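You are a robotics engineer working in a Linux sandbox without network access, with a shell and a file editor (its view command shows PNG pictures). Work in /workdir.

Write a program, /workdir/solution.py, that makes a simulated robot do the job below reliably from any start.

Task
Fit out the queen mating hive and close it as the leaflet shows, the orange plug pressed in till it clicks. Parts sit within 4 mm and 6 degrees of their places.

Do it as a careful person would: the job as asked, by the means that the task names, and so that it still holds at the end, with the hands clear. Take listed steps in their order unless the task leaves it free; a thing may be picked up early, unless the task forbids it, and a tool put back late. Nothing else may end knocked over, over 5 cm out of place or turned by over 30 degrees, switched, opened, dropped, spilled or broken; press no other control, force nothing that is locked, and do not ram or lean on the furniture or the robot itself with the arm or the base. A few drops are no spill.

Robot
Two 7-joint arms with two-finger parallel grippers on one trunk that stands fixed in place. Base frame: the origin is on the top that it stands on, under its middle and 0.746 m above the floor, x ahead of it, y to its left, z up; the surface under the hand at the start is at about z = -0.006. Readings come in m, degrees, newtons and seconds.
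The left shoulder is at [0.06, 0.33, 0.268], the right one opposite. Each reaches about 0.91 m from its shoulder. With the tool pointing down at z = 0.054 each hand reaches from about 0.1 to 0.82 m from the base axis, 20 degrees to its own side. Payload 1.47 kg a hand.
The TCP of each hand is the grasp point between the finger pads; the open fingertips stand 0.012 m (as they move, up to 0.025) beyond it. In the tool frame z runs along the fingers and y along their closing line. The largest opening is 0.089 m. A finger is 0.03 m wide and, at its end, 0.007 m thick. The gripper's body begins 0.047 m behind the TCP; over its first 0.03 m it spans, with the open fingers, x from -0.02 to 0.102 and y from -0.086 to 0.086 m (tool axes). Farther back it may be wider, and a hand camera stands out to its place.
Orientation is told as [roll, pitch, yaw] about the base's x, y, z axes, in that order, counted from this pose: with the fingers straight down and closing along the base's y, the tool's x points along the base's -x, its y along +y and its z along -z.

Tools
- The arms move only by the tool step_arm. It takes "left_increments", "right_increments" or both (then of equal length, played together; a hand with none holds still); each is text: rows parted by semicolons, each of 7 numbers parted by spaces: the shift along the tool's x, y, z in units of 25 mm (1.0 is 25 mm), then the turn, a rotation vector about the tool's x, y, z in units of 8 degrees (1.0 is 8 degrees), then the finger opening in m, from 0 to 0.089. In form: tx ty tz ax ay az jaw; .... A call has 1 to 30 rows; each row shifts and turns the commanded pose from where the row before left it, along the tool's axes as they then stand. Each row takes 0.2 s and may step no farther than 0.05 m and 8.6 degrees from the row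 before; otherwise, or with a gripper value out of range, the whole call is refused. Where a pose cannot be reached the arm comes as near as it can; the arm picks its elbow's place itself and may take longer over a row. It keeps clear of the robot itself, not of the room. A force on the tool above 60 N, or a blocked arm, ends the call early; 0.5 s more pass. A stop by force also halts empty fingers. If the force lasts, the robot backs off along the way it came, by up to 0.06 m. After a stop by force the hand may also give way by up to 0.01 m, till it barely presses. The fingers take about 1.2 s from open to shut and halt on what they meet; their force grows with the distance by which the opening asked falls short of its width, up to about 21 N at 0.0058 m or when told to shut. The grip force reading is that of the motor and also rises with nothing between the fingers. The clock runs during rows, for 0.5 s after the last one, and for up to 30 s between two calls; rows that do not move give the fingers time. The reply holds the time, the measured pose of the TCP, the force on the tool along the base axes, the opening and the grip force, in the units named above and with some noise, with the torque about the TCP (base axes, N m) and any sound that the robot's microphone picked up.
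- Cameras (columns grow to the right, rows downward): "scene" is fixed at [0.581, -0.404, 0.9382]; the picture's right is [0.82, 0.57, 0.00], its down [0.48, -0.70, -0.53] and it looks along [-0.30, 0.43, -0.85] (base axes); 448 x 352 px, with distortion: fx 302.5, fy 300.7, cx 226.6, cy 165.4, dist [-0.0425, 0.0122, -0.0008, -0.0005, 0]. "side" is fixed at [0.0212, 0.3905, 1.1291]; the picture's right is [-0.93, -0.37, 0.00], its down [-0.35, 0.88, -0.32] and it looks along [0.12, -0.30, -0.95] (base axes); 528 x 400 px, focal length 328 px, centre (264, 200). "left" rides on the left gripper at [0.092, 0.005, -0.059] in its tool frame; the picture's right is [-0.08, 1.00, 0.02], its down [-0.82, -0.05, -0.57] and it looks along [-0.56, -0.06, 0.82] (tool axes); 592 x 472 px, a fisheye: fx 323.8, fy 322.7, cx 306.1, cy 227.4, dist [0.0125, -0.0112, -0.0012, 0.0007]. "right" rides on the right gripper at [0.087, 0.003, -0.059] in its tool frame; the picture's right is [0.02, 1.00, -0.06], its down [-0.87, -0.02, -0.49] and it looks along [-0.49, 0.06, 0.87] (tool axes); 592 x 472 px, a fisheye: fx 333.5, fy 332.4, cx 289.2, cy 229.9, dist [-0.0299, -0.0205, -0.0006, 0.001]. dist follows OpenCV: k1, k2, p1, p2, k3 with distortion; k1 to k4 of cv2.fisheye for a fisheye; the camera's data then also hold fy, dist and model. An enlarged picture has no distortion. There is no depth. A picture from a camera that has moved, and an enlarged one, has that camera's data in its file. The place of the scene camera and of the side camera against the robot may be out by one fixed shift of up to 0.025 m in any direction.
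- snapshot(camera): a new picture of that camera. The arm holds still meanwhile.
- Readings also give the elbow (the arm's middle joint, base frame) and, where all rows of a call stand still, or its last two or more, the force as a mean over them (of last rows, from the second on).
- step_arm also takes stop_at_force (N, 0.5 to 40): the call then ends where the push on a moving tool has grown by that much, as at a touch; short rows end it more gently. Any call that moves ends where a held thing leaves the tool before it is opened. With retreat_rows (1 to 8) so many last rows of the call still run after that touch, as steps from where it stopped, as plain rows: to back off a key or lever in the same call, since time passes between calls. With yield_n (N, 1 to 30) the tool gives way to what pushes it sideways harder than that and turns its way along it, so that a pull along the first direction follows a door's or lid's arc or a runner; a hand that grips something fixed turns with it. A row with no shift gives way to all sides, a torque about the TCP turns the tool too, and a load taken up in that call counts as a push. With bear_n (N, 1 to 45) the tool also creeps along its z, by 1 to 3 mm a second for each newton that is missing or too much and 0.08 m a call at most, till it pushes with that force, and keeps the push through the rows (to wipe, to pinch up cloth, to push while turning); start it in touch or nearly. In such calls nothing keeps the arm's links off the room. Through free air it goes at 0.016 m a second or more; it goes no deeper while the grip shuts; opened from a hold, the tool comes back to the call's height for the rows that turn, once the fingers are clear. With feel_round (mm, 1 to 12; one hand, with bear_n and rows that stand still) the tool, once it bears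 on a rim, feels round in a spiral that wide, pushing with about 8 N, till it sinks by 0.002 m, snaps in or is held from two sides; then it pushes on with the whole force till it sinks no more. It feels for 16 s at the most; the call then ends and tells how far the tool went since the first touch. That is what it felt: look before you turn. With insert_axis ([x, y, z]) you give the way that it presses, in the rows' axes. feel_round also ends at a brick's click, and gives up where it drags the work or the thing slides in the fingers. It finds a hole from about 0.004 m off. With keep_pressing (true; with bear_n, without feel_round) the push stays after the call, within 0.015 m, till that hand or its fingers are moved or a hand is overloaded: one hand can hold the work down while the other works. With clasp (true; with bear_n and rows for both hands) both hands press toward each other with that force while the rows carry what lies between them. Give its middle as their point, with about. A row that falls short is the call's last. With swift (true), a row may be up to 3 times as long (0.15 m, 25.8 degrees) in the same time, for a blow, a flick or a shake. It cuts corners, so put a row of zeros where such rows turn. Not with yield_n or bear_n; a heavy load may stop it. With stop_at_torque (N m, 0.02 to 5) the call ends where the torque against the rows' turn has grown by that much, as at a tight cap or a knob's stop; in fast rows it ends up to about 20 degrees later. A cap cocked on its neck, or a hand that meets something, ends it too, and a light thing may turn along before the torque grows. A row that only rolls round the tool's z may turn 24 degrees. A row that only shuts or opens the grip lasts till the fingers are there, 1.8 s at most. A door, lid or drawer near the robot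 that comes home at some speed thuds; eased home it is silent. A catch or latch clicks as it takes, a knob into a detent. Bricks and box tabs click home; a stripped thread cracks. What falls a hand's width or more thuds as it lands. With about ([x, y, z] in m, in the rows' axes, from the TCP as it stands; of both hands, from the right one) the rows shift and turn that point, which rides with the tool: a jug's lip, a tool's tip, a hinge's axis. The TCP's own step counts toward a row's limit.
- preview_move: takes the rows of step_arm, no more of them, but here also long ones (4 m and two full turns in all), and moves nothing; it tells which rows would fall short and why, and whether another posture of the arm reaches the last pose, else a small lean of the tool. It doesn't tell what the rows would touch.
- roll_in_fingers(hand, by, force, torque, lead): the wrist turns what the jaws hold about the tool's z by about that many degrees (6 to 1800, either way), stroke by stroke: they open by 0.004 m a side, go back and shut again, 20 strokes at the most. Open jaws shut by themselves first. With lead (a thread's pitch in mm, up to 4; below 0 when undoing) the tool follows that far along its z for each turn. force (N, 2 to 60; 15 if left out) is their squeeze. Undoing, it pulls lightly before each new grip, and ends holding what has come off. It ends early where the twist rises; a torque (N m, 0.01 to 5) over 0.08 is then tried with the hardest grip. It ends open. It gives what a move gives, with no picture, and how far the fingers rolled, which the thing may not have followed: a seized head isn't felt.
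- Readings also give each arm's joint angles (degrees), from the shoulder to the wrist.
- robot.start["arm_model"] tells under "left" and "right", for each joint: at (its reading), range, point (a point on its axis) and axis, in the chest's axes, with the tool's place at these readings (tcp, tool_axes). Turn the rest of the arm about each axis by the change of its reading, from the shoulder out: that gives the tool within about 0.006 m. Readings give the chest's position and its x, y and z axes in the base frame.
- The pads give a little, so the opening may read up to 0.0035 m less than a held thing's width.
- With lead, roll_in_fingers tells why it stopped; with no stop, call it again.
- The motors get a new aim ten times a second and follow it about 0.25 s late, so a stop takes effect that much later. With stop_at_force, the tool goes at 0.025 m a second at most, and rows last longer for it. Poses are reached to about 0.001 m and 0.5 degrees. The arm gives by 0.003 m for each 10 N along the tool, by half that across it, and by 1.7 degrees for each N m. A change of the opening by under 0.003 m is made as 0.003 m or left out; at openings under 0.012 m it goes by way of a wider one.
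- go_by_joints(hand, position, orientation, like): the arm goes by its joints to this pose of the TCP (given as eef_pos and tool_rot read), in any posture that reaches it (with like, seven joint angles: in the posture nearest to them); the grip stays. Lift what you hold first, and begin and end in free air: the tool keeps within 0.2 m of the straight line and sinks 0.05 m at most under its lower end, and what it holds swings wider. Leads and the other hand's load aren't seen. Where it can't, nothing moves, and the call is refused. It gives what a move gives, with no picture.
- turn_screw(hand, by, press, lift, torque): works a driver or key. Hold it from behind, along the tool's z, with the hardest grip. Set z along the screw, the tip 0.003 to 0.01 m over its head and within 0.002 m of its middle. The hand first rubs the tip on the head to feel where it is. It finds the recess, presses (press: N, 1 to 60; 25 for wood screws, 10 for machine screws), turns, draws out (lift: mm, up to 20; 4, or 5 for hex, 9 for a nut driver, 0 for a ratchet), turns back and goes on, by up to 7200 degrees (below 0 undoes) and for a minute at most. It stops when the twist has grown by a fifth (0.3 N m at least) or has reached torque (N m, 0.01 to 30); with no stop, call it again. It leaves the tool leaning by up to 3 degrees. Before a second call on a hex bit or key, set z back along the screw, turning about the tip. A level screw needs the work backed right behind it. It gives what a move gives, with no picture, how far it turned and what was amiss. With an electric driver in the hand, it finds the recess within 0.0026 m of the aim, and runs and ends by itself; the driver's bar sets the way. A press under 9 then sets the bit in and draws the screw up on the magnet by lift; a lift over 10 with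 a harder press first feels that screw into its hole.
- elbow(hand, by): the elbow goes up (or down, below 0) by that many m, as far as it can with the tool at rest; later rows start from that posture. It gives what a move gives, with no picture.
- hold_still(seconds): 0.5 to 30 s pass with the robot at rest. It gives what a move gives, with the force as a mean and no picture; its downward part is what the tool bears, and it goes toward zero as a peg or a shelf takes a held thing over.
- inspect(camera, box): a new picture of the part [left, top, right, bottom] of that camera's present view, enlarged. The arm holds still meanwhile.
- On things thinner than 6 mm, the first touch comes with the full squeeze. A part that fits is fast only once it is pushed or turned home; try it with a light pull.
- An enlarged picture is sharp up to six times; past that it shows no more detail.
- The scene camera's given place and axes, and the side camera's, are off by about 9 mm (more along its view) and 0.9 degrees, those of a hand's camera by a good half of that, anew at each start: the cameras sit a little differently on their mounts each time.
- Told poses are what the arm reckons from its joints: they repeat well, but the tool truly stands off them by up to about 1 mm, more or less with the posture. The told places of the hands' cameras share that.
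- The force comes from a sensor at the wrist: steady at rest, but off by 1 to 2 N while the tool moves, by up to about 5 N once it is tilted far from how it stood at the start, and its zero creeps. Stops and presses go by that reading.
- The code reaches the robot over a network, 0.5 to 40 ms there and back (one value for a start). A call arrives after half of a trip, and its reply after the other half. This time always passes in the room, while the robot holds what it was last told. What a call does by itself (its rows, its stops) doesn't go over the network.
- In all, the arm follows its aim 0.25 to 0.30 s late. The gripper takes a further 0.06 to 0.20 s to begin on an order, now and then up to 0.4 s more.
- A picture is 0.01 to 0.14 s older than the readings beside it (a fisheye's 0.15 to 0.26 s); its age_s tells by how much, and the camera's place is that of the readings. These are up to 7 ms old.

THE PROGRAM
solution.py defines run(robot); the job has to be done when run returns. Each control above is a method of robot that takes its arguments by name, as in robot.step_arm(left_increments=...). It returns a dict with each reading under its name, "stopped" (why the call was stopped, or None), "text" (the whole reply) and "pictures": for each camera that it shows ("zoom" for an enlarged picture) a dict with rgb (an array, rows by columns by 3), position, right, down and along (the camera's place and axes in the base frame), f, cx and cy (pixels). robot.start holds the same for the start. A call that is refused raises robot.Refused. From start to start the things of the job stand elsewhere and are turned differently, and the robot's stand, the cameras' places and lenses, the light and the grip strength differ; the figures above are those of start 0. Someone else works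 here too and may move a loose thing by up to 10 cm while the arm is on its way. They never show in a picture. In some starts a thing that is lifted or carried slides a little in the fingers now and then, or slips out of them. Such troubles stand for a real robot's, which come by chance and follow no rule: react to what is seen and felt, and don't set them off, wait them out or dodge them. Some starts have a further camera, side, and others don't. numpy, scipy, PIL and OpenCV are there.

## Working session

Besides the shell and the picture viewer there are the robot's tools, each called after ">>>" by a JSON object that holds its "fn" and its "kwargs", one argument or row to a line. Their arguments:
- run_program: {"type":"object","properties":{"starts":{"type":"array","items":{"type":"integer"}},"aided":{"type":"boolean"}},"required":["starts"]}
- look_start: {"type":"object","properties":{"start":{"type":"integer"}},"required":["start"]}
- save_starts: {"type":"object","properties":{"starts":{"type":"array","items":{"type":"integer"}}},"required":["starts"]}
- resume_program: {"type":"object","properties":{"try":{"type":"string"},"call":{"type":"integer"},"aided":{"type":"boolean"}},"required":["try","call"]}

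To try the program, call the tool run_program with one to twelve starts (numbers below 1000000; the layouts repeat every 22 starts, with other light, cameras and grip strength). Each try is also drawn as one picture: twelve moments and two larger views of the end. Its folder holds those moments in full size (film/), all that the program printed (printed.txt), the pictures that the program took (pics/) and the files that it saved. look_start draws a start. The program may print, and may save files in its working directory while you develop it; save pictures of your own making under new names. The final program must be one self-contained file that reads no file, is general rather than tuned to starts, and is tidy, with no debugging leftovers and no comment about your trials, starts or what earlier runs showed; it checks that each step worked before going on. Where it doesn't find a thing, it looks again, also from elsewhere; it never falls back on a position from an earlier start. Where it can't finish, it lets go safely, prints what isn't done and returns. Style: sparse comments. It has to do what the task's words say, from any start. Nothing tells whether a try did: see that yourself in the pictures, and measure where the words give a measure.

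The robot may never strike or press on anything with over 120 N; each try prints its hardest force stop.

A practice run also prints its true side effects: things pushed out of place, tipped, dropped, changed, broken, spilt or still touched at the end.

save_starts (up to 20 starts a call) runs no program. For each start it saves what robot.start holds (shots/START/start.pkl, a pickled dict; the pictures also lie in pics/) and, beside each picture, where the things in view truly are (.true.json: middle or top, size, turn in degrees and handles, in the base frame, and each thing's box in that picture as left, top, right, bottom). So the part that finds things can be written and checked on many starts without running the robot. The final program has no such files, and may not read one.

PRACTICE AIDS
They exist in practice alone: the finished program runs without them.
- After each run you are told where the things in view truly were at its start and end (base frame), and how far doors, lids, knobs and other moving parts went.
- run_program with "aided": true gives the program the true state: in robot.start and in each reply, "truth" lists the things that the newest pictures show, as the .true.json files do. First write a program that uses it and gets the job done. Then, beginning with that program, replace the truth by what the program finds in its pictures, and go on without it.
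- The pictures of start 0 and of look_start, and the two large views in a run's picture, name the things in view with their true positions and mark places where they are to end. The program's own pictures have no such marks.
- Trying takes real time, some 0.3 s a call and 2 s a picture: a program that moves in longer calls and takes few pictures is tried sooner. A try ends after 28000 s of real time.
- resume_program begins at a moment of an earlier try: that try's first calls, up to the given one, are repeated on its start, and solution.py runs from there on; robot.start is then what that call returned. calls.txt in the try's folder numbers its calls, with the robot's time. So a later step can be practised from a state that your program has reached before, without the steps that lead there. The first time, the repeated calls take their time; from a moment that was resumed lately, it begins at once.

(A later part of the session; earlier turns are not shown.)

```bash
cd /workdir; mkdir -p dev view; cat > dev/truth.py <<'E'
import json,glob,pickle,os
def things(s):
    out={}
    for f in sorted(glob.glob(f'/workdir/shots/{s}/pics/*.true.json')):
        for t in json.load(open(f))['things']:
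            out[(t['name'],tuple(t['centre']))]=t
    return [out[k] for k in sorted(out)]
def start(s): return pickle.load(open(f'/workdir/shots/{s}/start.pkl','rb'))
E
cd dev; python -c "
from truth import *
import cv2,scipy,numpy
print(cv2.__version__,scipy.__version__,numpy.__version__)
for s in list(range(0,10))+[22,23]:
    d=start(s)
    print('==',s,list(d['pictures']),d['left_eef_pos'],d['right_eef_pos'],d['left_tool_rot'],d['chest position'])
    for t in things(s): print('  ',t['name'],t['centre'],t['size'],t['yaw'],t['tilt'],t['foot_top_z'],{k:v for k,v in t.items() if k not in ('name','centre','size','yaw','tilt','foot_top_z','box')})
"; which gcc cc g++ clang
```

```text
4.12.0 1.16.1 2.3.5
== 0 ['scene', 'right', 'left', 'side'] [0.4125, 0.2105, 0.2807] [0.3793, -0.0951, 0.3755] [-0.1, 0.0, 0.1] [0.0, 0.0, 0.268]
   blue hive box [0.348, 0.046, 0.057] [0.265, 0.18, 0.126] -175.0 0 [-0.006, 0.12] {}
   comb frame [0.39, -0.361, 0.058] [0.02, 0.133, 0.097] -93.0 0 [0.01, 0.106] {}
   comb frame [0.404, -0.313, 0.058] [0.02, 0.133, 0.097] 74.0 0 [0.01, 0.106] {}
   comb frame [0.417, -0.265, 0.058] [0.02, 0.133, 0.097] 74.0 0 [0.01, 0.106] {}
   comb frame [0.43, -0.218, 0.058] [0.02, 0.133, 0.097] 74.0 0 [0.01, 0.106] {}
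   cork float [0.091, 0.03, 0.043] [0.041, 0.041, 0.098] 145.0 0 [-0.006, 0.092] {}
   cork float [0.234, -0.27, 0.043] [0.041, 0.041, 0.098] 162.0 0 [-0.006, 0.092] {}
   crown board [0.204, 0.497, 0.009] [0.154, 0.133, 0.031] 151.0 0 [-0.006, 0.025] {}
   frame stand [0.417, -0.264, 0.042] [0.277, 0.153, 0.097] -106.0 0 [-0.006, 0.091] {}
   hive roof [0.518, 0.447, 0.036] [0.265, 0.174, 0.083] -120.0 0 [-0.006, 0.077] {}
   leaflet [0.665, -0.087, 0.131] [0.433, 0.199, 0.274] -91.0 0 [-0.006, 0.268] {}
   narrow feeder lid [0.301, 0.321, 0.009] [0.069, 0.133, 0.031] 116.0 0 [-0.006, 0.025] {}
   orange queen cell plug [0.394, 0.194, 0.003] [0.022, 0.022, 0.046] -93.0 75 [-0.015, 0.021] {}
   plug block [0.285, 0.185, 0.012] [0.041, 0.041, 0.037] -98.0 0 [-0.006, 0.031] {}
   white syrup feeder [0.021, -0.202, 0.046] [0.052, 0.112, 0.105] 87.0 0 [-0.006, 0.099] {}
   wire queen excluder [0.443, -0.173, 0.055] [0.01, 0.133, 0.103] -106.0 0 [0.003, 0.106] {}
== 1 ['scene', 'right', 'left', 'side'] [0.3882, 0.0516, 0.3065] [0.3404, -0.1937, 0.3792] [0.0, 0.0, 0.0] [-0.0, -0.0001, 0.2681]
   blue hive box [0.346, -0.07, 0.059] [0.274, 0.186, 0.13] -2.0 0 [-0.007, 0.124] {}
   comb frame [0.382, -0.525, 0.062] [0.021, 0.138, 0.1] -101.0 0 [0.012, 0.112] {}
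   comb frame [0.384, -0.476, 0.062] [0.021, 0.138, 0.1] 88.0 0 [0.012, 0.112] {}
   comb frame [0.385, -0.426, 0.062] [0.021, 0.138, 0.1] -105.0 0 [0.012, 0.112] {}
   comb frame [0.387, -0.376, 0.062] [0.021, 0.138, 0.1] 87.0 0 [0.012, 0.112] {}
   cork float [0.182, -0.185, 0.044] [0.042, 0.042, 0.101] -35.0 0 [-0.007, 0.094] {}
   cork float [0.305, -0.218, 0.044] [0.042, 0.042, 0.101] 66.0 0 [-0.007, 0.094] {}
   crown board [0.354, 0.4, 0.009] [0.159, 0.138, 0.032] 109.0 0 [-0.007, 0.025] {}
   frame stand [0.385, -0.425, 0.045] [0.278, 0.154, 0.103] -92.0 0 [-0.007, 0.096] {}
   hive roof [0.482, 0.173, 0.037] [0.274, 0.18, 0.086] 179.0 0 [-0.007, 0.08] {}
   leaflet [0.712, -0.119, 0.124] [0.413, 0.189, 0.261] -95.0 0 [-0.007, 0.254] {}
   narrow feeder lid [0.285, 0.21, 0.009] [0.071, 0.138, 0.032] 0.0 0 [-0.007, 0.025] {}
   orange queen cell plug [0.543, -0.092, 0.002] [0.023, 0.023, 0.047] 20.0 75 [-0.016, 0.021] {}
   plug block [0.29, 0.078, 0.014] [0.042, 0.042, 0.038] -72.0 90 [-0.007, 0.035] {}
   white syrup feeder [0.546, -0.232, 0.048] [0.054, 0.116, 0.108] 173.0 0 [-0.007, 0.102] {}
   wire queen excluder [0.389, -0.329, 0.059] [0.011, 0.138, 0.106] -92.0 0 [0.005, 0.112] {}
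== 2 ['scene', 'right', 'left', 'side'] [0.517, 0.3997, 0.2872] [0.3853, -0.0703, 0.3621] [0.0, 0.0, 0.0] [-0.0001, 0.0001, 0.2679]
   blue hive box [0.342, 0.028, 0.059] [0.247, 0.168, 0.117] -94.0 0 [0.0, 0.117] {}
   comb frame [0.541, 0.396, 0.063] [0.019, 0.124, 0.09] -148.0 0 [0.018, 0.108] {}
   comb frame [0.589, 0.409, 0.063] [0.019, 0.124, 0.09] -165.0 0 [0.018, 0.108] {}
   comb frame [0.636, 0.422, 0.063] [0.019, 0.124, 0.09] 19.0 0 [0.018, 0.108] {}
   comb frame [0.684, 0.435, 0.063] [0.019, 0.124, 0.09] -165.0 0 [0.018, 0.108] {}
   cork float [0.181, -0.075, 0.045] [0.038, 0.038, 0.091] -63.0 0 [0.0, 0.091] {}
   cork float [0.537, 0.063, 0.045] [0.038, 0.038, 0.091] -150.0 0 [0.0, 0.091] {}
   crown board [0.231, 0.334, 0.014] [0.143, 0.124, 0.028] -8.0 0 [0.0, 0.028] {}
   frame stand [0.588, 0.409, 0.05] [0.275, 0.156, 0.101] 15.0 0 [0.0, 0.101] {}
   hive roof [0.454, -0.3, 0.039] [0.247, 0.162, 0.078] -106.0 0 [0.0, 0.077] {}
   leaflet [0.708, 0.0, 0.135] [0.427, 0.196, 0.27] -91.0 0 [0.0, 0.27] {}
   narrow feeder lid [0.124, 0.147, 0.014] [0.064, 0.124, 0.028] -8.0 0 [0.0, 0.028] {}
   orange queen cell plug [0.197, 0.046, 0.008] [0.021, 0.021, 0.043] 100.0 75 [-0.009, 0.025] {}
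   plug block [0.241, 0.192, 0.019] [0.038, 0.038, 0.034] 83.0 90 [0.0, 0.038] {}
   white syrup feeder [0.221, -0.201, 0.049] [0.048, 0.104, 0.098] 8.0 0 [0.0, 0.097] {}
   wire queen excluder [0.477, 0.381, 0.06] [0.009, 0.124, 0.096] -170.0 0 [0.012, 0.108] {}
== 3 ['scene', 'right', 'left', 'side'] [0.3182, -0.0359, 0.3859] [0.3421, -0.3543, 0.3631] [0.1, 0.0, 0.0] [0.0, -0.0001, 0.2679]
   blue hive box [0.404, -0.225, 0.057] [0.282, 0.191, 0.134] -119.0 0 [-0.01, 0.124] {}
   comb frame [0.341, -0.546, 0.057] [0.022, 0.142, 0.103] -81.0 0 [0.005, 0.108] {}
   comb frame [0.35, -0.595, 0.057] [0.022, 0.142, 0.103] -81.0 0 [0.005, 0.108] {}
   comb frame [0.358, -0.645, 0.057] [0.022, 0.142, 0.103] -81.0 0 [0.005, 0.108] {}
   comb frame [0.366, -0.694, 0.057] [0.022, 0.142, 0.103] -81.0 0 [0.005, 0.108] {}
   cork float [0.193, -0.684, 0.042] [0.043, 0.043, 0.104] -75.0 0 [-0.01, 0.094] {}
   cork float [0.224, -0.306, 0.042] [0.043, 0.043, 0.104] 124.0 0 [-0.01, 0.094] {}
   crown board [0.29, 0.16, 0.006] [0.163, 0.142, 0.032] -177.0 0 [-0.01, 0.023] {}
   frame stand [0.349, -0.595, 0.038] [0.277, 0.153, 0.096] -81.0 0 [-0.01, 0.086] {}
   hive roof [0.56, 0.107, 0.034] [0.282, 0.185, 0.089] -2.0 0 [-0.01, 0.079] {}
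   narrow feeder lid [0.125, -0.031, 0.006] [0.074, 0.142, 0.032] 7.0 0 [-0.01, 0.023] {}
   orange queen cell plug [0.12, -0.215, 0.002] [0.024, 0.024, 0.049] 174.0 91 [-0.012, 0.016] {}
   plug block [0.216, -0.075, 0.012] [0.043, 0.043, 0.039] -93.0 90 [-0.01, 0.033] {}
   white syrup feeder [0.115, -0.617, 0.046] [0.055, 0.119, 0.111] 2.0 0 [-0.01, 0.101] {}
   wire queen excluder [0.334, -0.5, 0.054] [0.011, 0.142, 0.109] -81.0 0 [0.0, 0.109] {}
== 4 ['scene', 'right', 'left', 'side'] [0.3849, 0.0725, 0.3077] [0.4093, -0.2978, 0.3465] [0.0, 0.0, 0.1] [-0.0, 0.0001, 0.2682]
   blue hive box [0.312, 0.045, 0.055] [0.252, 0.171, 0.12] -92.0 0 [-0.005, 0.115] {}
   comb frame [0.381, -0.356, 0.053] [0.019, 0.126, 0.092] -84.0 0 [0.008, 0.099] {}
   comb frame [0.385, -0.305, 0.053] [0.019, 0.126, 0.092] 85.0 0 [0.008, 0.099] {}
   comb frame [0.389, -0.255, 0.053] [0.019, 0.126, 0.092] -80.0 0 [0.008, 0.099] {}
   comb frame [0.393, -0.205, 0.053] [0.019, 0.126, 0.092] 85.0 0 [0.008, 0.099] {}
   cork float [0.152, -0.106, 0.041] [0.039, 0.039, 0.093] 87.0 0 [-0.005, 0.088] {}
   cork float [0.291, -0.474, 0.041] [0.039, 0.039, 0.093] -83.0 0 [-0.005, 0.088] {}
   crown board [0.249, 0.378, 0.01] [0.146, 0.126, 0.029] -12.0 0 [-0.005, 0.024] {}
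   frame stand [0.389, -0.254, 0.044] [0.28, 0.153, 0.097] -95.0 0 [-0.005, 0.092] {}
   hive roof [0.466, 0.37, 0.035] [0.252, 0.165, 0.079] -92.0 0 [-0.005, 0.074] {}
   leaflet [0.62, -0.1, 0.136] [0.447, 0.205, 0.282] -99.0 0 [-0.005, 0.278] {}
   narrow feeder lid [0.13, 0.066, 0.01] [0.066, 0.126, 0.029] 29.0 0 [-0.005, 0.024] {}
   orange queen cell plug [0.463, 0.021, 0.003] [0.021, 0.021, 0.043] 161.0 75 [-0.014, 0.021] {}
   plug block [0.261, 0.232, 0.012] [0.039, 0.039, 0.035] -121.0 0 [-0.005, 0.03] {}
   white syrup feeder [0.182, -0.45, 0.045] [0.049, 0.106, 0.099] -2.0 0 [-0.005, 0.094] {}
   wire queen excluder [0.397, -0.158, 0.051] [0.01, 0.126, 0.097] -95.0 0 [0.002, 0.099] {}
== 5 ['scene', 'right', 'left', 'side'] [0.3345, 0.3202, 0.3736] [0.3907, -0.0341, 0.2858] [0.0, 0.0, 0.0] [0.0, 0.0001, 0.2679]
   blue hive box [0.433, 0.032, 0.064] [0.27, 0.183, 0.128] -178.0 0 [0.0, 0.128] {}
   comb frame [0.357, -0.174, 0.065] [0.021, 0.135, 0.098] 92.0 0 [0.016, 0.114] {}
   comb frame [0.359, -0.224, 0.065] [0.021, 0.135, 0.098] 92.0 0 [0.016, 0.114] {}
   comb frame [0.361, -0.275, 0.065] [0.021, 0.135, 0.098] 92.0 0 [0.016, 0.114] {}
   comb frame [0.362, -0.325, 0.065] [0.021, 0.135, 0.098] 92.0 0 [0.016, 0.114] {}
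   cork float [0.169, -0.38, 0.049] [0.041, 0.041, 0.099] 109.0 0 [0.0, 0.099] {}
   cork float [0.244, -0.007, 0.049] [0.041, 0.041, 0.099] -135.0 0 [0.0, 0.099] {}
   crown board [0.212, 0.518, 0.015] [0.156, 0.135, 0.031] -127.0 0 [0.0, 0.031] {}
   frame stand [0.359, -0.223, 0.051] [0.281, 0.157, 0.104] -88.0 0 [0.0, 0.103] {}
   hive roof [0.521, 0.345, 0.042] [0.27, 0.177, 0.085] -93.0 0 [0.0, 0.084] {}
   leaflet [0.738, 0.067, 0.142] [0.45, 0.206, 0.284] -96.0 0 [0.0, 0.284] {}
   narrow feeder lid [0.345, 0.357, 0.015] [0.07, 0.135, 0.031] -96.0 0 [0.0, 0.031] {}
   orange queen cell plug [0.385, 0.262, 0.011] [0.023, 0.023, 0.046] -152.0 91 [-0.004, 0.026] {}
   plug block [0.3, 0.257, 0.018] [0.041, 0.041, 0.037] -90.0 0 [0.0, 0.037] {}
   white syrup feeder [0.139, 0.111, 0.053] [0.053, 0.114, 0.106] -4.0 0 [0.0, 0.106] {}
   wire queen excluder [0.356, -0.126, 0.062] [0.01, 0.135, 0.104] -88.0 0 [0.01, 0.114] {}
== 6 ['scene', 'right', 'left', 'side'] [0.3854, 0.0691, 0.3591] [0.3238, -0.2202, 0.372] [0.0, 0.0, 0.0] [0.0, -0.0, 0.2683]
   blue hive box [0.354, -0.139, 0.06] [0.279, 0.189, 0.132] 1.0 0 [-0.006, 0.126] {}
   comb frame [0.381, -0.53, 0.057] [0.021, 0.14, 0.101] 91.0 0 [0.006, 0.108] {}
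   comb frame [0.383, -0.483, 0.057] [0.021, 0.14, 0.101] 88.0 0 [0.006, 0.108] {}
   comb frame [0.385, -0.435, 0.057] [0.021, 0.14, 0.101] 88.0 0 [0.006, 0.108] {}
   comb frame [0.387, -0.388, 0.057] [0.021, 0.14, 0.101] 88.0 0 [0.006, 0.108] {}
   cork float [0.121, -0.542, 0.045] [0.043, 0.043, 0.103] 54.0 0 [-0.006, 0.096] {}
   cork float [0.262, -0.378, 0.045] [0.043, 0.043, 0.103] 24.0 0 [-0.006, 0.096] {}
   crown board [0.279, 0.275, 0.01] [0.161, 0.14, 0.032] -86.0 0 [-0.006, 0.026] {}
   frame stand [0.385, -0.434, 0.043] [0.264, 0.157, 0.098] -92.0 0 [-0.006, 0.092] {}
   hive roof [0.473, 0.181, 0.037] [0.279, 0.183, 0.088] -98.0 0 [-0.006, 0.081] {}
   narrow feeder lid [0.304, 0.088, 0.01] [0.073, 0.14, 0.032] 8.0 0 [-0.006, 0.026] {}
   orange queen cell plug [0.164, 0.209, 0.006] [0.024, 0.024, 0.048] 97.0 91 [-0.01, 0.022] {}
   plug block [0.229, 0.033, 0.015] [0.043, 0.043, 0.038] -88.0 90 [-0.006, 0.036] {}
   white syrup feeder [0.529, -0.369, 0.049] [0.054, 0.118, 0.11] 12.0 0 [-0.006, 0.104] {}
   wire queen excluder [0.388, -0.343, 0.057] [0.011, 0.14, 0.108] -92.0 0 [0.003, 0.111] {}
== 7 ['scene', 'right', 'left', 'side'] [0.3797, 0.0955, 0.3043] [0.3416, -0.1914, 0.3577] [-0.1, -0.2, -0.1] [0.0001, 0.0002, 0.268]
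   blue hive box [0.369, -0.037, 0.049] [0.245, 0.166, 0.117] -97.0 0 [-0.01, 0.107] {}
   comb frame [0.42, -0.329, 0.049] [0.019, 0.123, 0.089] -63.0 0 [0.005, 0.094] {}
   comb frame [0.44, -0.384, 0.049] [0.019, 0.123, 0.089] -73.0 0 [0.005, 0.094] {}
   comb frame [0.455, -0.43, 0.049] [0.019, 0.123, 0.089] -68.0 0 [0.005, 0.094] {}
   comb frame [0.471, -0.481, 0.049] [0.019, 0.123, 0.089] -64.0 0 [0.005, 0.094] {}
   cork float [0.133, -0.515, 0.035] [0.038, 0.038, 0.09] 40.0 0 [-0.01, 0.081] {}
   cork float [0.258, -0.396, 0.035] [0.038, 0.038, 0.09] 43.0 0 [-0.01, 0.081] {}
   crown board [0.253, 0.36, 0.004] [0.142, 0.123, 0.028] 11.0 0 [-0.01, 0.019] {}
   frame stand [0.436, -0.376, 0.039] [0.282, 0.152, 0.097] -71.0 0 [-0.01, 0.087] {}
   hive roof [0.519, 0.326, 0.029] [0.245, 0.161, 0.077] 76.0 0 [-0.01, 0.067] {}
   leaflet [0.716, -0.036, 0.13] [0.443, 0.203, 0.28] -95.0 0 [-0.01, 0.27] {}
   narrow feeder lid [0.403, 0.165, 0.004] [0.064, 0.123, 0.028] -91.0 0 [-0.01, 0.019] {}
   orange queen cell plug [0.53, 0.056, 0.001] [0.021, 0.021, 0.042] 138.0 91 [-0.013, 0.015] {}
   plug block [0.28, 0.13, 0.009] [0.038, 0.038, 0.034] -48.0 90 [-0.01, 0.028] {}
   white syrup feeder [0.141, -0.111, 0.039] [0.048, 0.103, 0.097] -153.0 0 [-0.01, 0.087] {}
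   wire queen excluder [0.404, -0.284, 0.046] [0.009, 0.123, 0.095] -71.0 0 [-0.001, 0.094] {}
== 8 ['scene', 'right', 'left', 'side'] [0.3906, -0.0163, 0.3896] [0.3764, -0.5188, 0.3273] [0.1, 0.0, -0.1] [-0.0001, 0.0001, 0.2682]
   blue hive box [0.429, -0.199, 0.065] [0.273, 0.185, 0.129] -30.0 0 [0.0, 0.129] {}
   comb frame [0.466, -0.461, 0.065] [0.021, 0.137, 0.099] 93.0 0 [0.015, 0.114] {}
   comb frame [0.467, -0.613, 0.065] [0.021, 0.137, 0.099] 96.0 0 [0.015, 0.114] {}
   comb frame [0.467, -0.557, 0.065] [0.021, 0.137, 0.099] 91.0 0 [0.015, 0.114] {}
   comb frame [0.467, -0.509, 0.065] [0.021, 0.137, 0.099] 91.0 0 [0.015, 0.114] {}
   cork float [0.147, -0.565, 0.05] [0.042, 0.042, 0.1] 19.0 0 [0.0, 0.1] {}
   cork float [0.419, -0.697, 0.05] [0.042, 0.042, 0.1] -9.0 0 [0.0, 0.1] {}
   crown board [0.305, 0.137, 0.016] [0.158, 0.137, 0.031] -94.0 0 [0.0, 0.031] {}
   frame stand [0.467, -0.508, 0.049] [0.268, 0.156, 0.099] -89.0 0 [0.0, 0.099] {}
   hive roof [0.497, 0.133, 0.043] [0.273, 0.179, 0.086] -105.0 0 [0.0, 0.085] {}
   narrow feeder lid [0.131, 0.06, 0.015] [0.071, 0.137, 0.031] -128.0 0 [0.0, 0.031] {}
   orange queen cell plug [0.193, -0.179, 0.009] [0.023, 0.023, 0.047] 4.0 75 [-0.01, 0.028] {}
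   plug block [0.268, -0.038, 0.021] [0.042, 0.042, 0.038] 41.0 90 [0.0, 0.042] {}
   white syrup feeder [0.194, -0.457, 0.054] [0.053, 0.115, 0.108] -13.0 0 [0.0, 0.107] {}
   wire queen excluder [0.465, -0.416, 0.062] [0.01, 0.137, 0.105] -89.0 0 [0.009, 0.115] {}
== 9 ['scene', 'right', 'left', 'side'] [0.4026, 0.4982, 0.3122] [0.3903, 0.0404, 0.3218] [0.0, -0.1, 0.0] [0.0002, -0.0001, 0.268]
   blue hive box [0.456, 0.307, 0.055] [0.249, 0.169, 0.118] 94.0 0 [-0.004, 0.114] {}
   comb frame [0.426, 0.035, 0.056] [0.019, 0.125, 0.09] 102.0 0 [0.011, 0.101] {}
   comb frame [0.437, -0.013, 0.056] [0.019, 0.125, 0.09] 102.0 0 [0.011, 0.101] {}
   comb frame [0.447, -0.061, 0.056] [0.019, 0.125, 0.09] 114.0 0 [0.011, 0.101] {}
   comb frame [0.458, -0.109, 0.056] [0.019, 0.125, 0.09] 102.0 0 [0.011, 0.101] {}
   cork float [0.119, 0.116, 0.042] [0.038, 0.038, 0.091] 68.0 0 [-0.004, 0.087] {}
   cork float [0.378, -0.247, 0.042] [0.038, 0.038, 0.091] 157.0 0 [-0.004, 0.087] {}
   crown board [0.044, 0.647, 0.01] [0.144, 0.125, 0.029] -119.0 0 [-0.004, 0.025] {}
   frame stand [0.437, -0.012, 0.045] [0.273, 0.156, 0.099] -78.0 0 [-0.004, 0.095] {}
   hive roof [0.574, 0.65, 0.035] [0.249, 0.163, 0.078] -86.0 0 [-0.004, 0.074] {}
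   leaflet [0.688, 0.215, 0.137] [0.446, 0.205, 0.282] -91.0 0 [-0.004, 0.278] {}
   narrow feeder lid [0.05, 0.458, 0.01] [0.065, 0.125, 0.029] 77.0 0 [-0.004, 0.025] {}
   orange queen cell plug [0.216, 0.213, 0.007] [0.021, 0.021, 0.043] 169.0 91 [-0.005, 0.018] {}
   plug block [0.213, 0.463, 0.013] [0.038, 0.038, 0.034] -85.0 0 [-0.004, 0.03] {}
   white syrup feeder [0.2, -0.153, 0.045] [0.049, 0.105, 0.098] -40.0 0 [-0.004, 0.094] {}
   wire queen excluder [0.416, 0.08, 0.053] [0.01, 0.125, 0.096] -78.0 0 [0.005, 0.101] {}
== 22 ['scene', 'right', 'left', 'side'] [0.409, 0.2172, 0.2987] [0.3834, -0.0789, 0.288] [0.0, 0.0, 0.0] [-0.0002, -0.0001, 0.2681]
   blue hive box [0.348, 0.046, 0.057] [0.265, 0.18, 0.126] -175.0 0 [-0.006, 0.12] {}
   comb frame [0.39, -0.361, 0.058] [0.02, 0.133, 0.097] -93.0 0 [0.01, 0.106] {}
   comb frame [0.404, -0.313, 0.058] [0.02, 0.133, 0.097] 74.0 0 [0.01, 0.106] {}
   comb frame [0.417, -0.265, 0.058] [0.02, 0.133, 0.097] 74.0 0 [0.01, 0.106] {}
   comb frame [0.43, -0.218, 0.058] [0.02, 0.133, 0.097] 74.0 0 [0.01, 0.106] {}
   cork float [0.091, 0.03, 0.043] [0.041, 0.041, 0.098] 145.0 0 [-0.006, 0.092] {}
   cork float [0.234, -0.27, 0.043] [0.041, 0.041, 0.098] 162.0 0 [-0.006, 0.092] {}
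   crown board [0.204, 0.497, 0.009] [0.154, 0.133, 0.031] 151.0 0 [-0.006, 0.025] {}
   frame stand [0.417, -0.264, 0.042] [0.277, 0.153, 0.097] -106.0 0 [-0.006, 0.091] {}
   hive roof [0.518, 0.447, 0.036] [0.265, 0.174, 0.083] -120.0 0 [-0.006, 0.077] {}
   leaflet [0.665, -0.087, 0.131] [0.433, 0.199, 0.274] -91.0 0 [-0.006, 0.268] {}
   narrow feeder lid [0.301, 0.321, 0.009] [0.069, 0.133, 0.031] 116.0 0 [-0.006, 0.025] {}
   orange queen cell plug [0.389, 0.203, 0.005] [0.022, 0.022, 0.046] -162.0 91 [-0.008, 0.019] {}
   plug block [0.285, 0.185, 0.012] [0.041, 0.041, 0.037] -98.0 0 [-0.006, 0.031] {}
   white syrup feeder [0.021, -0.202, 0.046] [0.052, 0.112, 0.105] 87.0 0 [-0.006, 0.099] {}
   wire queen excluder [0.443, -0.173, 0.055] [0.01, 0.133, 0.103] -106.0 0 [0.003, 0.106] {}
== 23 ['scene', 'right', 'left', 'side'] [0.3188, 0.0319, 0.3741] [0.4621, -0.3916, 0.293] [0.0, 0.0, 0.0] [-0.0, -0.0001, 0.2681]
   blue hive box [0.346, -0.07, 0.059] [0.274, 0.186, 0.13] -2.0 0 [-0.007, 0.124] {}
   comb frame [0.382, -0.525, 0.062] [0.021, 0.138, 0.1] -101.0 0 [0.012, 0.112] {}
   comb frame [0.384, -0.476, 0.062] [0.021, 0.138, 0.1] 88.0 0 [0.012, 0.112] {}
   comb frame [0.385, -0.426, 0.062] [0.021, 0.138, 0.1] -105.0 0 [0.012, 0.112] {}
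   comb frame [0.387, -0.376, 0.062] [0.021, 0.138, 0.1] 87.0 0 [0.012, 0.112] {}
   cork float [0.182, -0.185, 0.044] [0.042, 0.042, 0.101] -35.0 0 [-0.007, 0.094] {}
   cork float [0.305, -0.218, 0.044] [0.042, 0.042, 0.101] 66.0 0 [-0.007, 0.094] {}
   crown board [0.354, 0.4, 0.009] [0.159, 0.138, 0.032] 109.0 0 [-0.007, 0.025] {}
   frame stand [0.385, -0.425, 0.045] [0.278, 0.154, 0.103] -92.0 0 [-0.007, 0.096] {}
   hive roof [0.482, 0.173, 0.037] [0.274, 0.18, 0.086] 179.0 0 [-0.007, 0.08] {}
   leaflet [0.712, -0.119, 0.124] [0.413, 0.189, 0.261] -95.0 0 [-0.007, 0.254] {}
   narrow feeder lid [0.285, 0.21, 0.009] [0.071, 0.138, 0.032] 0.0 0 [-0.007, 0.025] {}
   orange queen cell plug [0.544, -0.092, 0.003] [0.023, 0.023, 0.047] 7.0 75 [-0.017, 0.022] {}
   plug block [0.29, 0.078, 0.014] [0.042, 0.042, 0.038] -72.0 90 [-0.007, 0.035] {}
   white syrup feeder [0.546, -0.232, 0.048] [0.054, 0.116, 0.108] 173.0 0 [-0.007, 0.102] {}
   wire queen excluder [0.389, -0.329, 0.059] [0.011, 0.138, 0.106] -92.0 0 [0.005, 0.112] {}which: no gcc in (/usr/local/sbin:/usr/local/bin:/usr/sbin:/usr/bin:/sbin:/bin)
which: no cc in (/usr/local/sbin:/usr/local/bin:/usr/sbin:/usr/bin:/sbin:/bin)
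which: no g++ in (/usr/local/sbin:/usr/local/bin:/usr/sbin:/usr/bin:/sbin:/bin)
which: no clang in (/usr/local/sbin:/usr/local/bin:/usr/sbin:/usr/bin:/sbin:/bin)
```

```bash
cd /workdir; cat > solution.py <<'E'
import pickle
def run(robot):
    for cam,box in [('right',[110,235,430,460]),('scene',[240,180,400,352]),('side',[70,20,210,165]),('right',[290,0,490,240]),('right',[20,60,260,260])]:
        r=robot.inspect(camera=cam,box=box)
        print(r['text']); print({k:({a:(b if a!='rgb' else b.shape) for a,b in v.items()}) for k,v in r['pictures'].items()})
        print(list(r))
E
```

```text
(no output)
```

>>> {"fn": "run_program", "kwargs": {
  "starts": [0],
  "aided": true
}}

```text
start 0: the program ran to its end; ended at 0 s after 5 calls; force stops 0; side effects: none; picture: runs/003_start0/film.png
truly, at the start (base frame, m): blue hive box middle [0.348, 0.046, 0.057], turned -175.0 degrees; comb frame middle [0.43, -0.218, 0.058], turned 74.0 degrees; comb frame middle [0.417, -0.265, 0.058], turned 74.0 degrees; comb frame middle [0.404, -0.313, 0.058], turned 74.0 degrees; comb frame middle [0.39, -0.361, 0.058], turned -93.0 degrees; wire queen excluder middle [0.443, -0.173, 0.055], turned -106.0 degrees; white syrup feeder middle [0.021, -0.202, 0.046], turned 87.0 degrees; cork float middle [0.234, -0.27, 0.043], turned 162.0 degrees; cork float middle [0.091, 0.03, 0.043], turned 145.0 degrees; crown board middle [0.204, 0.497, 0.009], turned 151.0 degrees; narrow feeder lid middle [0.301, 0.321, 0.009], turned 116.0 degrees; hive roof middle [0.518, 0.447, 0.036], turned -120.0 degrees; orange queen cell plug middle [0.394, 0.194, 0.003], turned -93.0 degrees; plug block middle [0.285, 0.185, 0.012], turned -98.0 degrees; frame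 stand middle [0.417, -0.264, 0.042], turned -106.0 degrees; leaflet middle [0.665, -0.087, 0.131], turned -91.0 degrees
truly, at the end (base frame, m): blue hive box middle [0.348, 0.046, 0.057], turned -175.0 degrees; comb frame middle [0.43, -0.218, 0.058], turned 74.0 degrees; comb frame middle [0.417, -0.265, 0.058], turned 74.0 degrees; comb frame middle [0.404, -0.313, 0.058], turned 74.0 degrees; comb frame middle [0.39, -0.361, 0.058], turned -93.0 degrees; wire queen excluder middle [0.443, -0.173, 0.055], turned -106.0 degrees; white syrup feeder middle [0.021, -0.202, 0.046], turned 87.0 degrees; cork float middle [0.234, -0.27, 0.043], turned 162.0 degrees; cork float middle [0.091, 0.03, 0.043], turned 145.0 degrees; crown board middle [0.204, 0.497, 0.009], turned 151.0 degrees; narrow feeder lid middle [0.301, 0.321, 0.009], turned 116.0 degrees; hive roof middle [0.518, 0.447, 0.036], turned -120.0 degrees; orange queen cell plug middle [0.394, 0.194, 0.003], turned -93.0 degrees; plug block middle [0.285, 0.185, 0.012], turned -98.0 degrees; frame stand middle [0.417, -0.264, 0.042], turned -106.0 degrees; leaflet middle [0.665, -0.087, 0.131], turned -91.0 degrees
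1.30 times; it has an f, cx and cy of its own
{'zoom': {'position': array([ 0.2909, -0.0926,  0.4339]), 'right': array([-0.0189,  0.9977,  0.0647]), 'down': array([ 0.8697, -0.0155,  0.4933]), 'along': array([ 0.4932,  0.0656, -0.8675]), 'f': 432.5, 'cx': 342.2, 'cy': 72.1, 'age_s': 0.173, 'rgb': (592, 592, 3)}}
['stopped', 'text', '1.30 times; it has an f, cx and cy of its own', 'truth', 'pictures']
1.97 times; it has an f, cx and cy of its own
{'zoom': {'position': array([ 0.581 , -0.404 ,  0.9382]), 'right': array([0.8229, 0.5682, 0.    ]), 'down': array([ 0.4827, -0.6991, -0.5275]), 'along': array([-0.2997,  0.4341, -0.8495]), 'f': 597.1, 'cx': 34.8, 'cy': -29.1, 'age_s': 0.072, 'rgb': (352, 448, 3)}}
['stopped', 'text', '1.97 times; it has an f, cx and cy of its own', 'truth', 'pictures']
2.76 times; it has an f, cx and cy of its own
{'zoom': {'position': array([0.0212, 0.3905, 1.1291]), 'right': array([-0.9299, -0.3679,  0.    ]), 'down': array([-0.3488,  0.8817, -0.3177]), 'along': array([ 0.1169, -0.2954, -0.9482]), 'f': 904.6, 'cx': 606.1, 'cy': 496.6, 'age_s': 0.122, 'rgb': (400, 528, 3)}}
['stopped', 'text', '2.76 times; it has an f, cx and cy of its own', 'truth', 'pictures']
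1.60 times; it has an f, cx and cy of its own
{'zoom': {'position': array([ 0.2908, -0.0926,  0.434 ]), 'right': array([-0.0189,  0.9977,  0.0648]), 'down': array([ 0.8697, -0.0156,  0.4935]), 'along': array([ 0.4933,  0.0657, -0.8674]), 'f': 532.2, 'cx': 45.7, 'cy': 573.0, 'age_s': 0.169, 'rgb': (592, 592, 3)}}
['stopped', 'text', '1.60 times; it has an f, cx and cy of its own', 'truth', 'pictures']
1.42 times; it has an f, cx and cy of its own
{'zoom': {'position': array([ 0.2908, -0.0926,  0.434 ]), 'right': array([-0.0189,  0.9977,  0.0648]), 'down': array([ 0.8696, -0.0156,  0.4935]), 'along': array([ 0.4934,  0.0657, -0.8673]), 'f': 474.8, 'cx': 633.6, 'cy': 467.1, 'age_s': 0.186, 'rgb': (592, 592, 3)}}
['stopped', 'text', '1.42 times; it has an f, cx and cy of its own', 'truth', 'pictures']
```

```bash
cd /workdir; ls -R runs/003_start0; cat runs/003_start0/calls.txt; python -c "
import cv2,glob
f=sorted(glob.glob('runs/003_start0/pics/*zoom*.png'));print(f)
im=cv2.imread(f[0]); im=cv2.rotate(im,cv2.ROTATE_180); cv2.imwrite('view/a.png',cv2.resize(im,None,fx=2,fy=2,interpolation=cv2.INTER_CUBIC))
"
```

```text
runs/003_start0:
calls.txt
film
film.png
pics
printed.txt
solution.py

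runs/003_start0/film:
00_0s.png
01_0s.png
02_0s.png
03_0s.png
04_0s.png
05_0s.png
06_0s.png
07_0s.png
08_0s.png
09_0s.png
10_0s.png
11_0s.png

runs/003_start0/pics:
000_left.json
000_left.png
000_right.json
000_right.png
000_scene.json
000_scene.png
000_side.json
000_side.png
001_zoom.json
001_zoom.png
002_zoom.json
002_zoom.png
003_zoom.json
003_zoom.png
004_zoom.json
004_zoom.png
005_zoom.json
005_zoom.png
1 0.0 s inspect
2 0.1 s inspect
3 0.1 s inspect
4 0.2 s inspect
5 0.2 s inspect
['runs/003_start0/pics/001_zoom.png', 'runs/003_start0/pics/002_zoom.png', 'runs/003_start0/pics/003_zoom.png', 'runs/003_start0/pics/004_zoom.png', 'runs/003_start0/pics/005_zoom.png']
```

View /workdir/view/a.png

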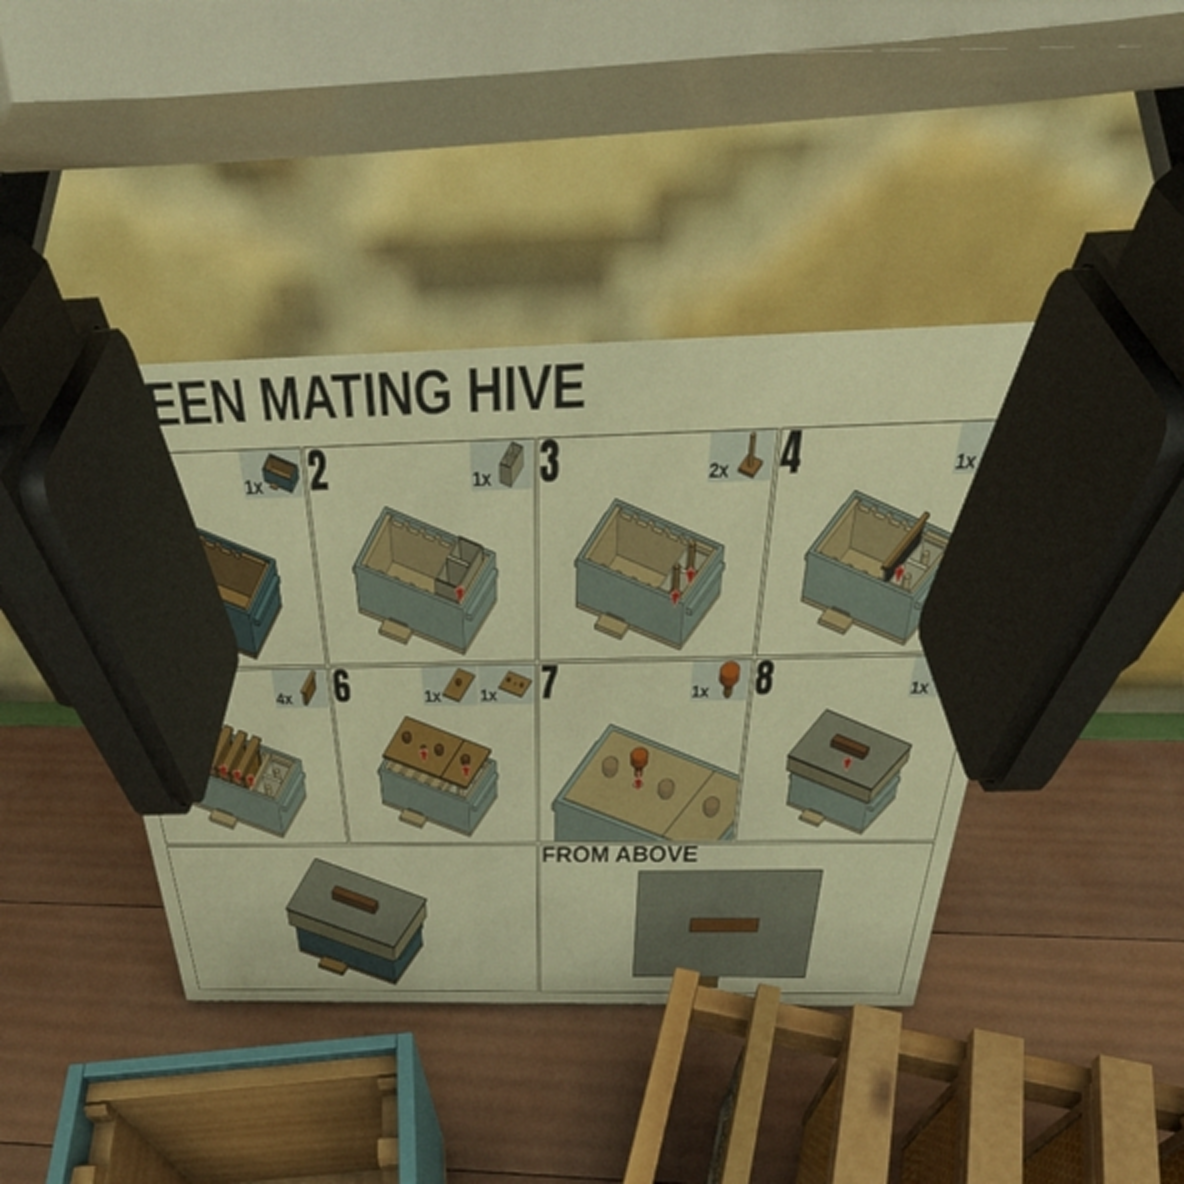

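```bash
cd /workdir; cat > dev/explib.py <<'E'
import pickle, numpy as np
from scipy.spatial.transform import Rotation as Rot
R0=np.diag([-1.,1.,-1.])
def rpy2R(r): return Rot.from_euler('xyz',r,degrees=True).as_matrix()@R0
def R2rpy(R): return Rot.from_matrix(R@R0).as_euler('xyz',degrees=True)
class X:
    def __init__(s,robot):
        s.r=robot; s.st=dict(robot.start); s.n=0
        s.jaw={'left':0.089,'right':0.089}
        s.log=[]
    def upd(s,r):
        s.st.update({k:v for k,v in r.items()}); return r
    def pose(s,h): return np.array(s.st[h+'_eef_pos']),rpy2R(s.st[h+'_tool_rot'])
    def move(s,h,p=None,R=None,jaw=None,step=0.04,**kw):
        p0,Ra=s.pose(h)
        p=p0 if p is None else np.array(p,float); R=Ra if R is None else R
        if jaw is not None: s.jaw[h]=jaw
        rv=Rot.from_matrix(Ra.T@R).as_rotvec()
        n=int(max(1,np.ceil(np.linalg.norm(p-p0)/step),np.ceil(np.degrees(np.linalg.norm(rv))/8)))
        rows=[];Rc=Ra
        for i in range(n):
            t=Rc.T@(p-p0)/n/0.025; a=np.degrees(rv)/n/8
            rows.append(' '.join('%.5f'%v for v in [*t,*a,s.jaw[h]])); Rc=Rc@Rot.from_rotvec(rv/n).as_matrix()
        for i in range(0,n,30):
            r=s.upd(s.r.step_arm(**{h+'_increments':'; '.join(rows[i:i+30])},**kw))
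            if r['stopped']: print('STOPPED',r['stopped']); break
        return r
    def keep(s,name,r):
        s.log.append((name,{k:v for k,v in r.items()},{k:v for k,v in s.st.items() if k not in('pictures','truth')}))
        return r
    def snap(s,name,cam): return s.keep(name,s.r.snapshot(camera=cam))
    def zoom(s,name,cam,box): return s.keep(name,s.r.inspect(camera=cam,box=[int(b) for b in box]))
    def save(s): pickle.dump(s.log,open('log.pkl','wb'))
def proj(c,P):
    P=np.atleast_2d(P)-c['position']; x,y,z=P@c['right'],P@c['down'],P@c['along']
    m=c.get('model')
    if m=='fisheye':
        r=np.hypot(x,y)+1e-12; th=np.arctan2(r,z); k=c['dist']; td=th*(1+k[0]*th**2+k[1]*th**4+k[2]*th**6+k[3]*th**8)
        u,v=x/r*td,y/r*td
    else:
        u,v=x/z,y/z
        if m=='radial':
            k=c['dist'];r2=u*u+v*v;g=1+k[0]*r2+k[1]*r2**2+k[4]*r2**3
            u,v=u*g+2*k[2]*u*v+k[3]*(r2+2*u*u),v*g+k[2]*(r2+2*v*v)+2*k[3]*u*v
    return np.stack([c['cx']+c['f']*u,c['cy']+c.get('fy',c['f'])*v],1)
E
cat dev/explib.py > solution.py; cat >> solution.py <<'E'
def run(robot):
    x=X(robot)
    r=x.move('right',[0.45,-0.087,0.42],rpy2R([0,-12,0])); print(r['text'],list(r),list(r['pictures']))
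    r=x.snap('leaf','right'); print(r['text'],list(r)); print(r.get('truth'))
    c=r['pictures']['right']
    for i,(xx,zz) in enumerate([(0.70,0.185),(0.655,0.115)]):
        for j,yy in enumerate([0.075,-0.033,-0.141,-0.249]):
            u,v=proj(c,[xx,yy,zz])[0]
            r=x.zoom('leaf%d'%(i*4+j+1),'right',[u-50,v-50,u+50,v+50]); print(r['text'])
    x.save()
E
```

```text
(no output)
```

>>> {"fn": "run_program", "kwargs": {
  "starts": [0],
  "aided": true
}}

```text
start 0: the program ran to its end; ended at 2 s after 10 calls; force stops 0; side effects: none; picture: runs/004_start0/film.png
truly, at the start (base frame, m): blue hive box middle [0.348, 0.046, 0.057], turned -175.0 degrees; comb frame middle [0.43, -0.218, 0.058], turned 74.0 degrees; comb frame middle [0.417, -0.265, 0.058], turned 74.0 degrees; comb frame middle [0.404, -0.313, 0.058], turned 74.0 degrees; comb frame middle [0.39, -0.361, 0.058], turned -93.0 degrees; wire queen excluder middle [0.443, -0.173, 0.055], turned -106.0 degrees; white syrup feeder middle [0.021, -0.202, 0.046], turned 87.0 degrees; cork float middle [0.234, -0.27, 0.043], turned 162.0 degrees; cork float middle [0.091, 0.03, 0.043], turned 145.0 degrees; crown board middle [0.204, 0.497, 0.009], turned 151.0 degrees; narrow feeder lid middle [0.301, 0.321, 0.009], turned 116.0 degrees; hive roof middle [0.518, 0.447, 0.036], turned -120.0 degrees; orange queen cell plug middle [0.394, 0.194, 0.003], turned -93.0 degrees; plug block middle [0.285, 0.185, 0.012], turned -98.0 degrees; frame stand middle [0.417, -0.264, 0.042], turned -106.0 degrees; leaflet middle [0.665, -0.087, 0.131], turned -91.0 degrees
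truly, at the end (base frame, m): blue hive box middle [0.348, 0.046, 0.057], turned -175.0 degrees; comb frame middle [0.43, -0.218, 0.058], turned 74.0 degrees; comb frame middle [0.417, -0.265, 0.058], turned 74.0 degrees; comb frame middle [0.404, -0.313, 0.058], turned 74.0 degrees; comb frame middle [0.39, -0.361, 0.058], turned -93.0 degrees; wire queen excluder middle [0.443, -0.173, 0.055], turned -106.0 degrees; white syrup feeder middle [0.021, -0.202, 0.046], turned 87.0 degrees; cork float middle [0.234, -0.27, 0.043], turned 162.0 degrees; cork float middle [0.091, 0.03, 0.043], turned 145.0 degrees; crown board middle [0.204, 0.497, 0.009], turned 151.0 degrees; narrow feeder lid middle [0.301, 0.321, 0.009], turned 116.0 degrees; hive roof middle [0.518, 0.447, 0.036], turned -120.0 degrees; orange queen cell plug middle [0.394, 0.194, 0.003], turned -93.0 degrees; plug block middle [0.285, 0.185, 0.012], turned -98.0 degrees; leaflet middle [0.665, -0.087, 0.131], turned -91.0 degrees; frame stand middle [0.417, -0.264, 0.042], turned -106.0 degrees
], 'size': [0.02, 0.133, 0.097], 'yaw': 74.0, 'tilt': 0, 'foot_top_z': [0.01, 0.106]}, {'name': 'comb frame', 'centre': [0.417, -0.265, 0.058], 'size': [0.02, 0.133, 0.097], 'yaw': 74.0, 'tilt': 0, 'foot_top_z': [0.01, 0.106]}, {'name': 'comb frame', 'centre': [0.404, -0.313, 0.058], 'size': [0.02, 0.133, 0.097], 'yaw': 74.0, 'tilt': 0, 'foot_top_z': [0.01, 0.106]}, {'name': 'comb frame', 'centre': [0.39, -0.361, 0.058], 'size': [0.02, 0.133, 0.097], 'yaw': -93.0, 'tilt': 0, 'foot_top_z': [0.01, 0.106]}, {'name': 'wire queen excluder', 'centre': [0.443, -0.173, 0.055], 'size': [0.01, 0.133, 0.103], 'yaw': -106.0, 'tilt': 0, 'foot_top_z': [0.003, 0.106]}, {'name': 'white syrup feeder', 'centre': [0.021, -0.202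, 0.046], 'size': [0.052, 0.112, 0.105], 'yaw': 87.0, 'tilt': 0, 'foot_top_z': [-0.006, 0.099]}, {'name': 'cork float', 'centre': [0.234, -0.27, 0.043], 'size': [0.041, 0.041, 0.098], 'yaw': 162.0, 'tilt': 0, 'foot_top_z': [-0.006, 0.092]}, {'name': 'cork float', 'centre': [0.091, 0.03, 0.043], 'size': [0.041, 0.041, 0.098], 'yaw': 145.0, 'tilt': 0, 'foot_top_z': [-0.006, 0.092]}, {'name': 'crown board', 'centre': [0.204, 0.497, 0.009], 'size': [0.154, 0.133, 0.031], 'yaw': 151.0, 'tilt': 0, 'foot_top_z': [-0.006, 0.025]}, {'name': 'narrow feeder lid', 'centre': [0.301, 0.321, 0.009], 'size': [0.069, 0.133, 0.031], 'yaw': 116.0, 'tilt': 0, 'foot_top_z': [-0.006, 0.025]}, {'name': 'hive roof', 'centre': [0.518, 0.447, 0.036], 'size': [0.265, 0.174, 0.083], 'yaw': -120.0, 'tilt': 0, 'foot_top_z': [-0.006, 0.077]}, {'name': 'orange queen cell plug', 'centre': [0.394, 0.194, 0.003], 'size': [0.022, 0.022, 0.046], 'yaw': -93.0, 'tilt': 75, 'foot_top_z': [-0.015, 0.021]}, {'name': 'plug block', 'centre': [0.285, 0.185, 0.012], 'size': [0.041, 0.041, 0.037], 'yaw': -98.0, 'tilt': 0, 'foot_top_z': [-0.006, 0.031]}, {'name': 'leaflet', 'centre': [0.665, -0.087, 0.131], 'size': [0.433, 0.199, 0.274], 'yaw': -91.0, 'tilt': 0, 'foot_top_z': [-0.006, 0.268]}, {'name': 'frame stand', 'centre': [0.417, -0.264, 0.042], 'size': [0.277, 0.153, 0.097], 'yaw': -106.0, 'tilt': 0, 'foot_top_z': [-0.006, 0.091]}]
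5.05 times; it has an f, cx and cy of its own
5.56 times; it has an f, cx and cy of its own
5.35 times; it has an f, cx and cy of its own
4.36 times; it has an f, cx and cy of its own
5.34 times; it has an f, cx and cy of its own
5.77 times; it has an f, cx and cy of its own
5.58 times; it has an f, cx and cy of its own
4.71 times; it has an f, cx and cy of its own
```

```bash
cd /workdir; head -c 2500 runs/004_start0/printed.txt; ls runs/004_start0 runs/004_start0/pics; python -c "
import cv2,glob,numpy as np
f=sorted(glob.glob('runs/004_start0/pics/*zoom*.png'));print(f)
ims=[cv2.rotate(cv2.imread(g),cv2.ROTATE_180) for g in f]
cv2.imwrite('view/a.png',np.vstack([np.hstack(ims[:2]),np.hstack(ims[2:4])]))
cv2.imwrite('view/b.png',np.vstack([np.hstack(ims[4:6]),np.hstack(ims[6:8])]))
"
```

```text
clock: 1.2
left_eef_pos: [0.4124, 0.2105, 0.2806]
left_tool_rot: [-0.1, 0.0, 0.1]
left_contact_force: [0.1, 0.0, -0.1]
left_wrist_torque: [0.0, 0.01, 0.0]
left_finger_gap: 0.0889
left_grip_force: 0.0
left_joint angles: [91.9, -43.6, -54.8, 126.3, -34.5, 83.8, -129.5]
left_elbow: [0.1092, 0.5089, 0.5009]
right_eef_pos: [0.45, -0.0876, 0.4202]
right_tool_rot: [0.1, -11.9, 0.1]
right_contact_force: [0.0, 0.0, 0.3]
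right_wrist_torque: [0.0, 0.01, -0.01]
right_finger_gap: 0.0889
right_grip_force: 0.0
right_joint angles: [46.1, -10.2, -9.4, 99.0, -8.8, 81.4, -142.9]
right_elbow: [0.0659, -0.3369, 0.5659]
right joints allow a turn about the tool's z of: [320.0, -30.0]
chest position: [0.0, 0.0, 0.268]
chest axes: [[1.0, 0.0, 0.0], [0.0, 1.0, 0.0], [0.0, 0.0, 1.0]] ['stopped', 'text', 'clock', 'left_eef_pos', 'left_tool_rot', 'left_contact_force', 'left_wrist_torque', 'left_finger_gap', 'left_grip_force', 'left_joint angles', 'left_elbow', 'right_eef_pos', 'right_tool_rot', 'right_contact_force', 'right_wrist_torque', 'right_finger_gap', 'right_grip_force', 'right_joint angles', 'right_elbow', "right joints allow a turn about the tool's z of", 'chest position', 'chest axes', 'truth', 'pictures'] []
taken ['stopped', 'text', 'taken', 'truth', 'pictures']
[{'name': 'blue hive box', 'centre': [0.348, 0.046, 0.057], 'size': [0.265, 0.18, 0.126], 'yaw': -175.0, 'tilt': 0, 'foot_top_z': [-0.006, 0.12]}, {'name': 'comb frame', 'centre': [0.43, -0.218, 0.058], 'size': [0.02, 0.133, 0.097], 'yaw': 74.0, 'tilt': 0, 'foot_top_z': [0.01, 0.106]}, {'name': 'comb frame', 'centre': [0.417, -0.265, 0.058], 'size': [0.02, 0.133, 0.097], 'yaw': 74.0, 'tilt': 0, 'foot_top_z': [0.01, 0.106]}, {'name': 'comb frame', 'centre': [0.404, -0.313, 0.058], 'size': [0.02, 0.133, 0.097], 'yaw': 74.0, 'tilt': 0, 'foot_top_z': [0.01, 0.106]}, {'name': 'comb frame', 'centre': [0.39, -0.361, 0.058], 'size': [0.02, 0.133, 0.097], 'yaw': -93.0, 'tilt': 0, 'foot_top_z': [0.01, 0.106]}, {'name': 'wire queen excluder', 'centre': [0.443, -0.173, 0.055], 'size': [0.01, 0.133, 0.103], 'yaw': -106.0, 'tilt': 0, 'foot_top_z': [0.003, 0.106]}, {'name': 'white syrup feeder', 'centre': [0.021, -0.202, 0.046], 'size': [0.052, 0.112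, 0.105], 'yaw': 87.0, 'tilt': 0, 'foot_top_z': [-0.006, 0.099]}, {'name': 'cork float', 'centre': [0.234, -0.27, 0.043], 'size': [0.041, 0.041, 0.098], 'yaw': 162.0, 'tilt': 0, 'foot_top_z': [-0.006, 0.092]}, {'name': 'cork float', 'centre': [0.091, 0.03, 0.043], 'size': [0.041, 0.04runs/004_start0:
calls.txt
film
film.png
log.pkl
pics
printed.txt
solution.py

runs/004_start0/pics:
000_left.json
000_left.png
000_right.json
000_right.png
000_scene.json
000_scene.png
000_side.json
000_side.png
002_right.json
002_right.png
003_zoom.json
003_zoom.png
004_zoom.json
004_zoom.png
005_zoom.json
005_zoom.png
006_zoom.json
006_zoom.png
007_zoom.json
007_zoom.png
008_zoom.json
008_zoom.png
009_zoom.json
009_zoom.png
010_zoom.json
010_zoom.png
['runs/004_start0/pics/003_zoom.png', 'runs/004_start0/pics/004_zoom.png', 'runs/004_start0/pics/005_zoom.png', 'runs/004_start0/pics/006_zoom.png', 'runs/004_start0/pics/007_zoom.png', 'runs/004_start0/pics/008_zoom.png', 'runs/004_start0/pics/009_zoom.png', 'runs/004_start0/pics/010_zoom.png']
```

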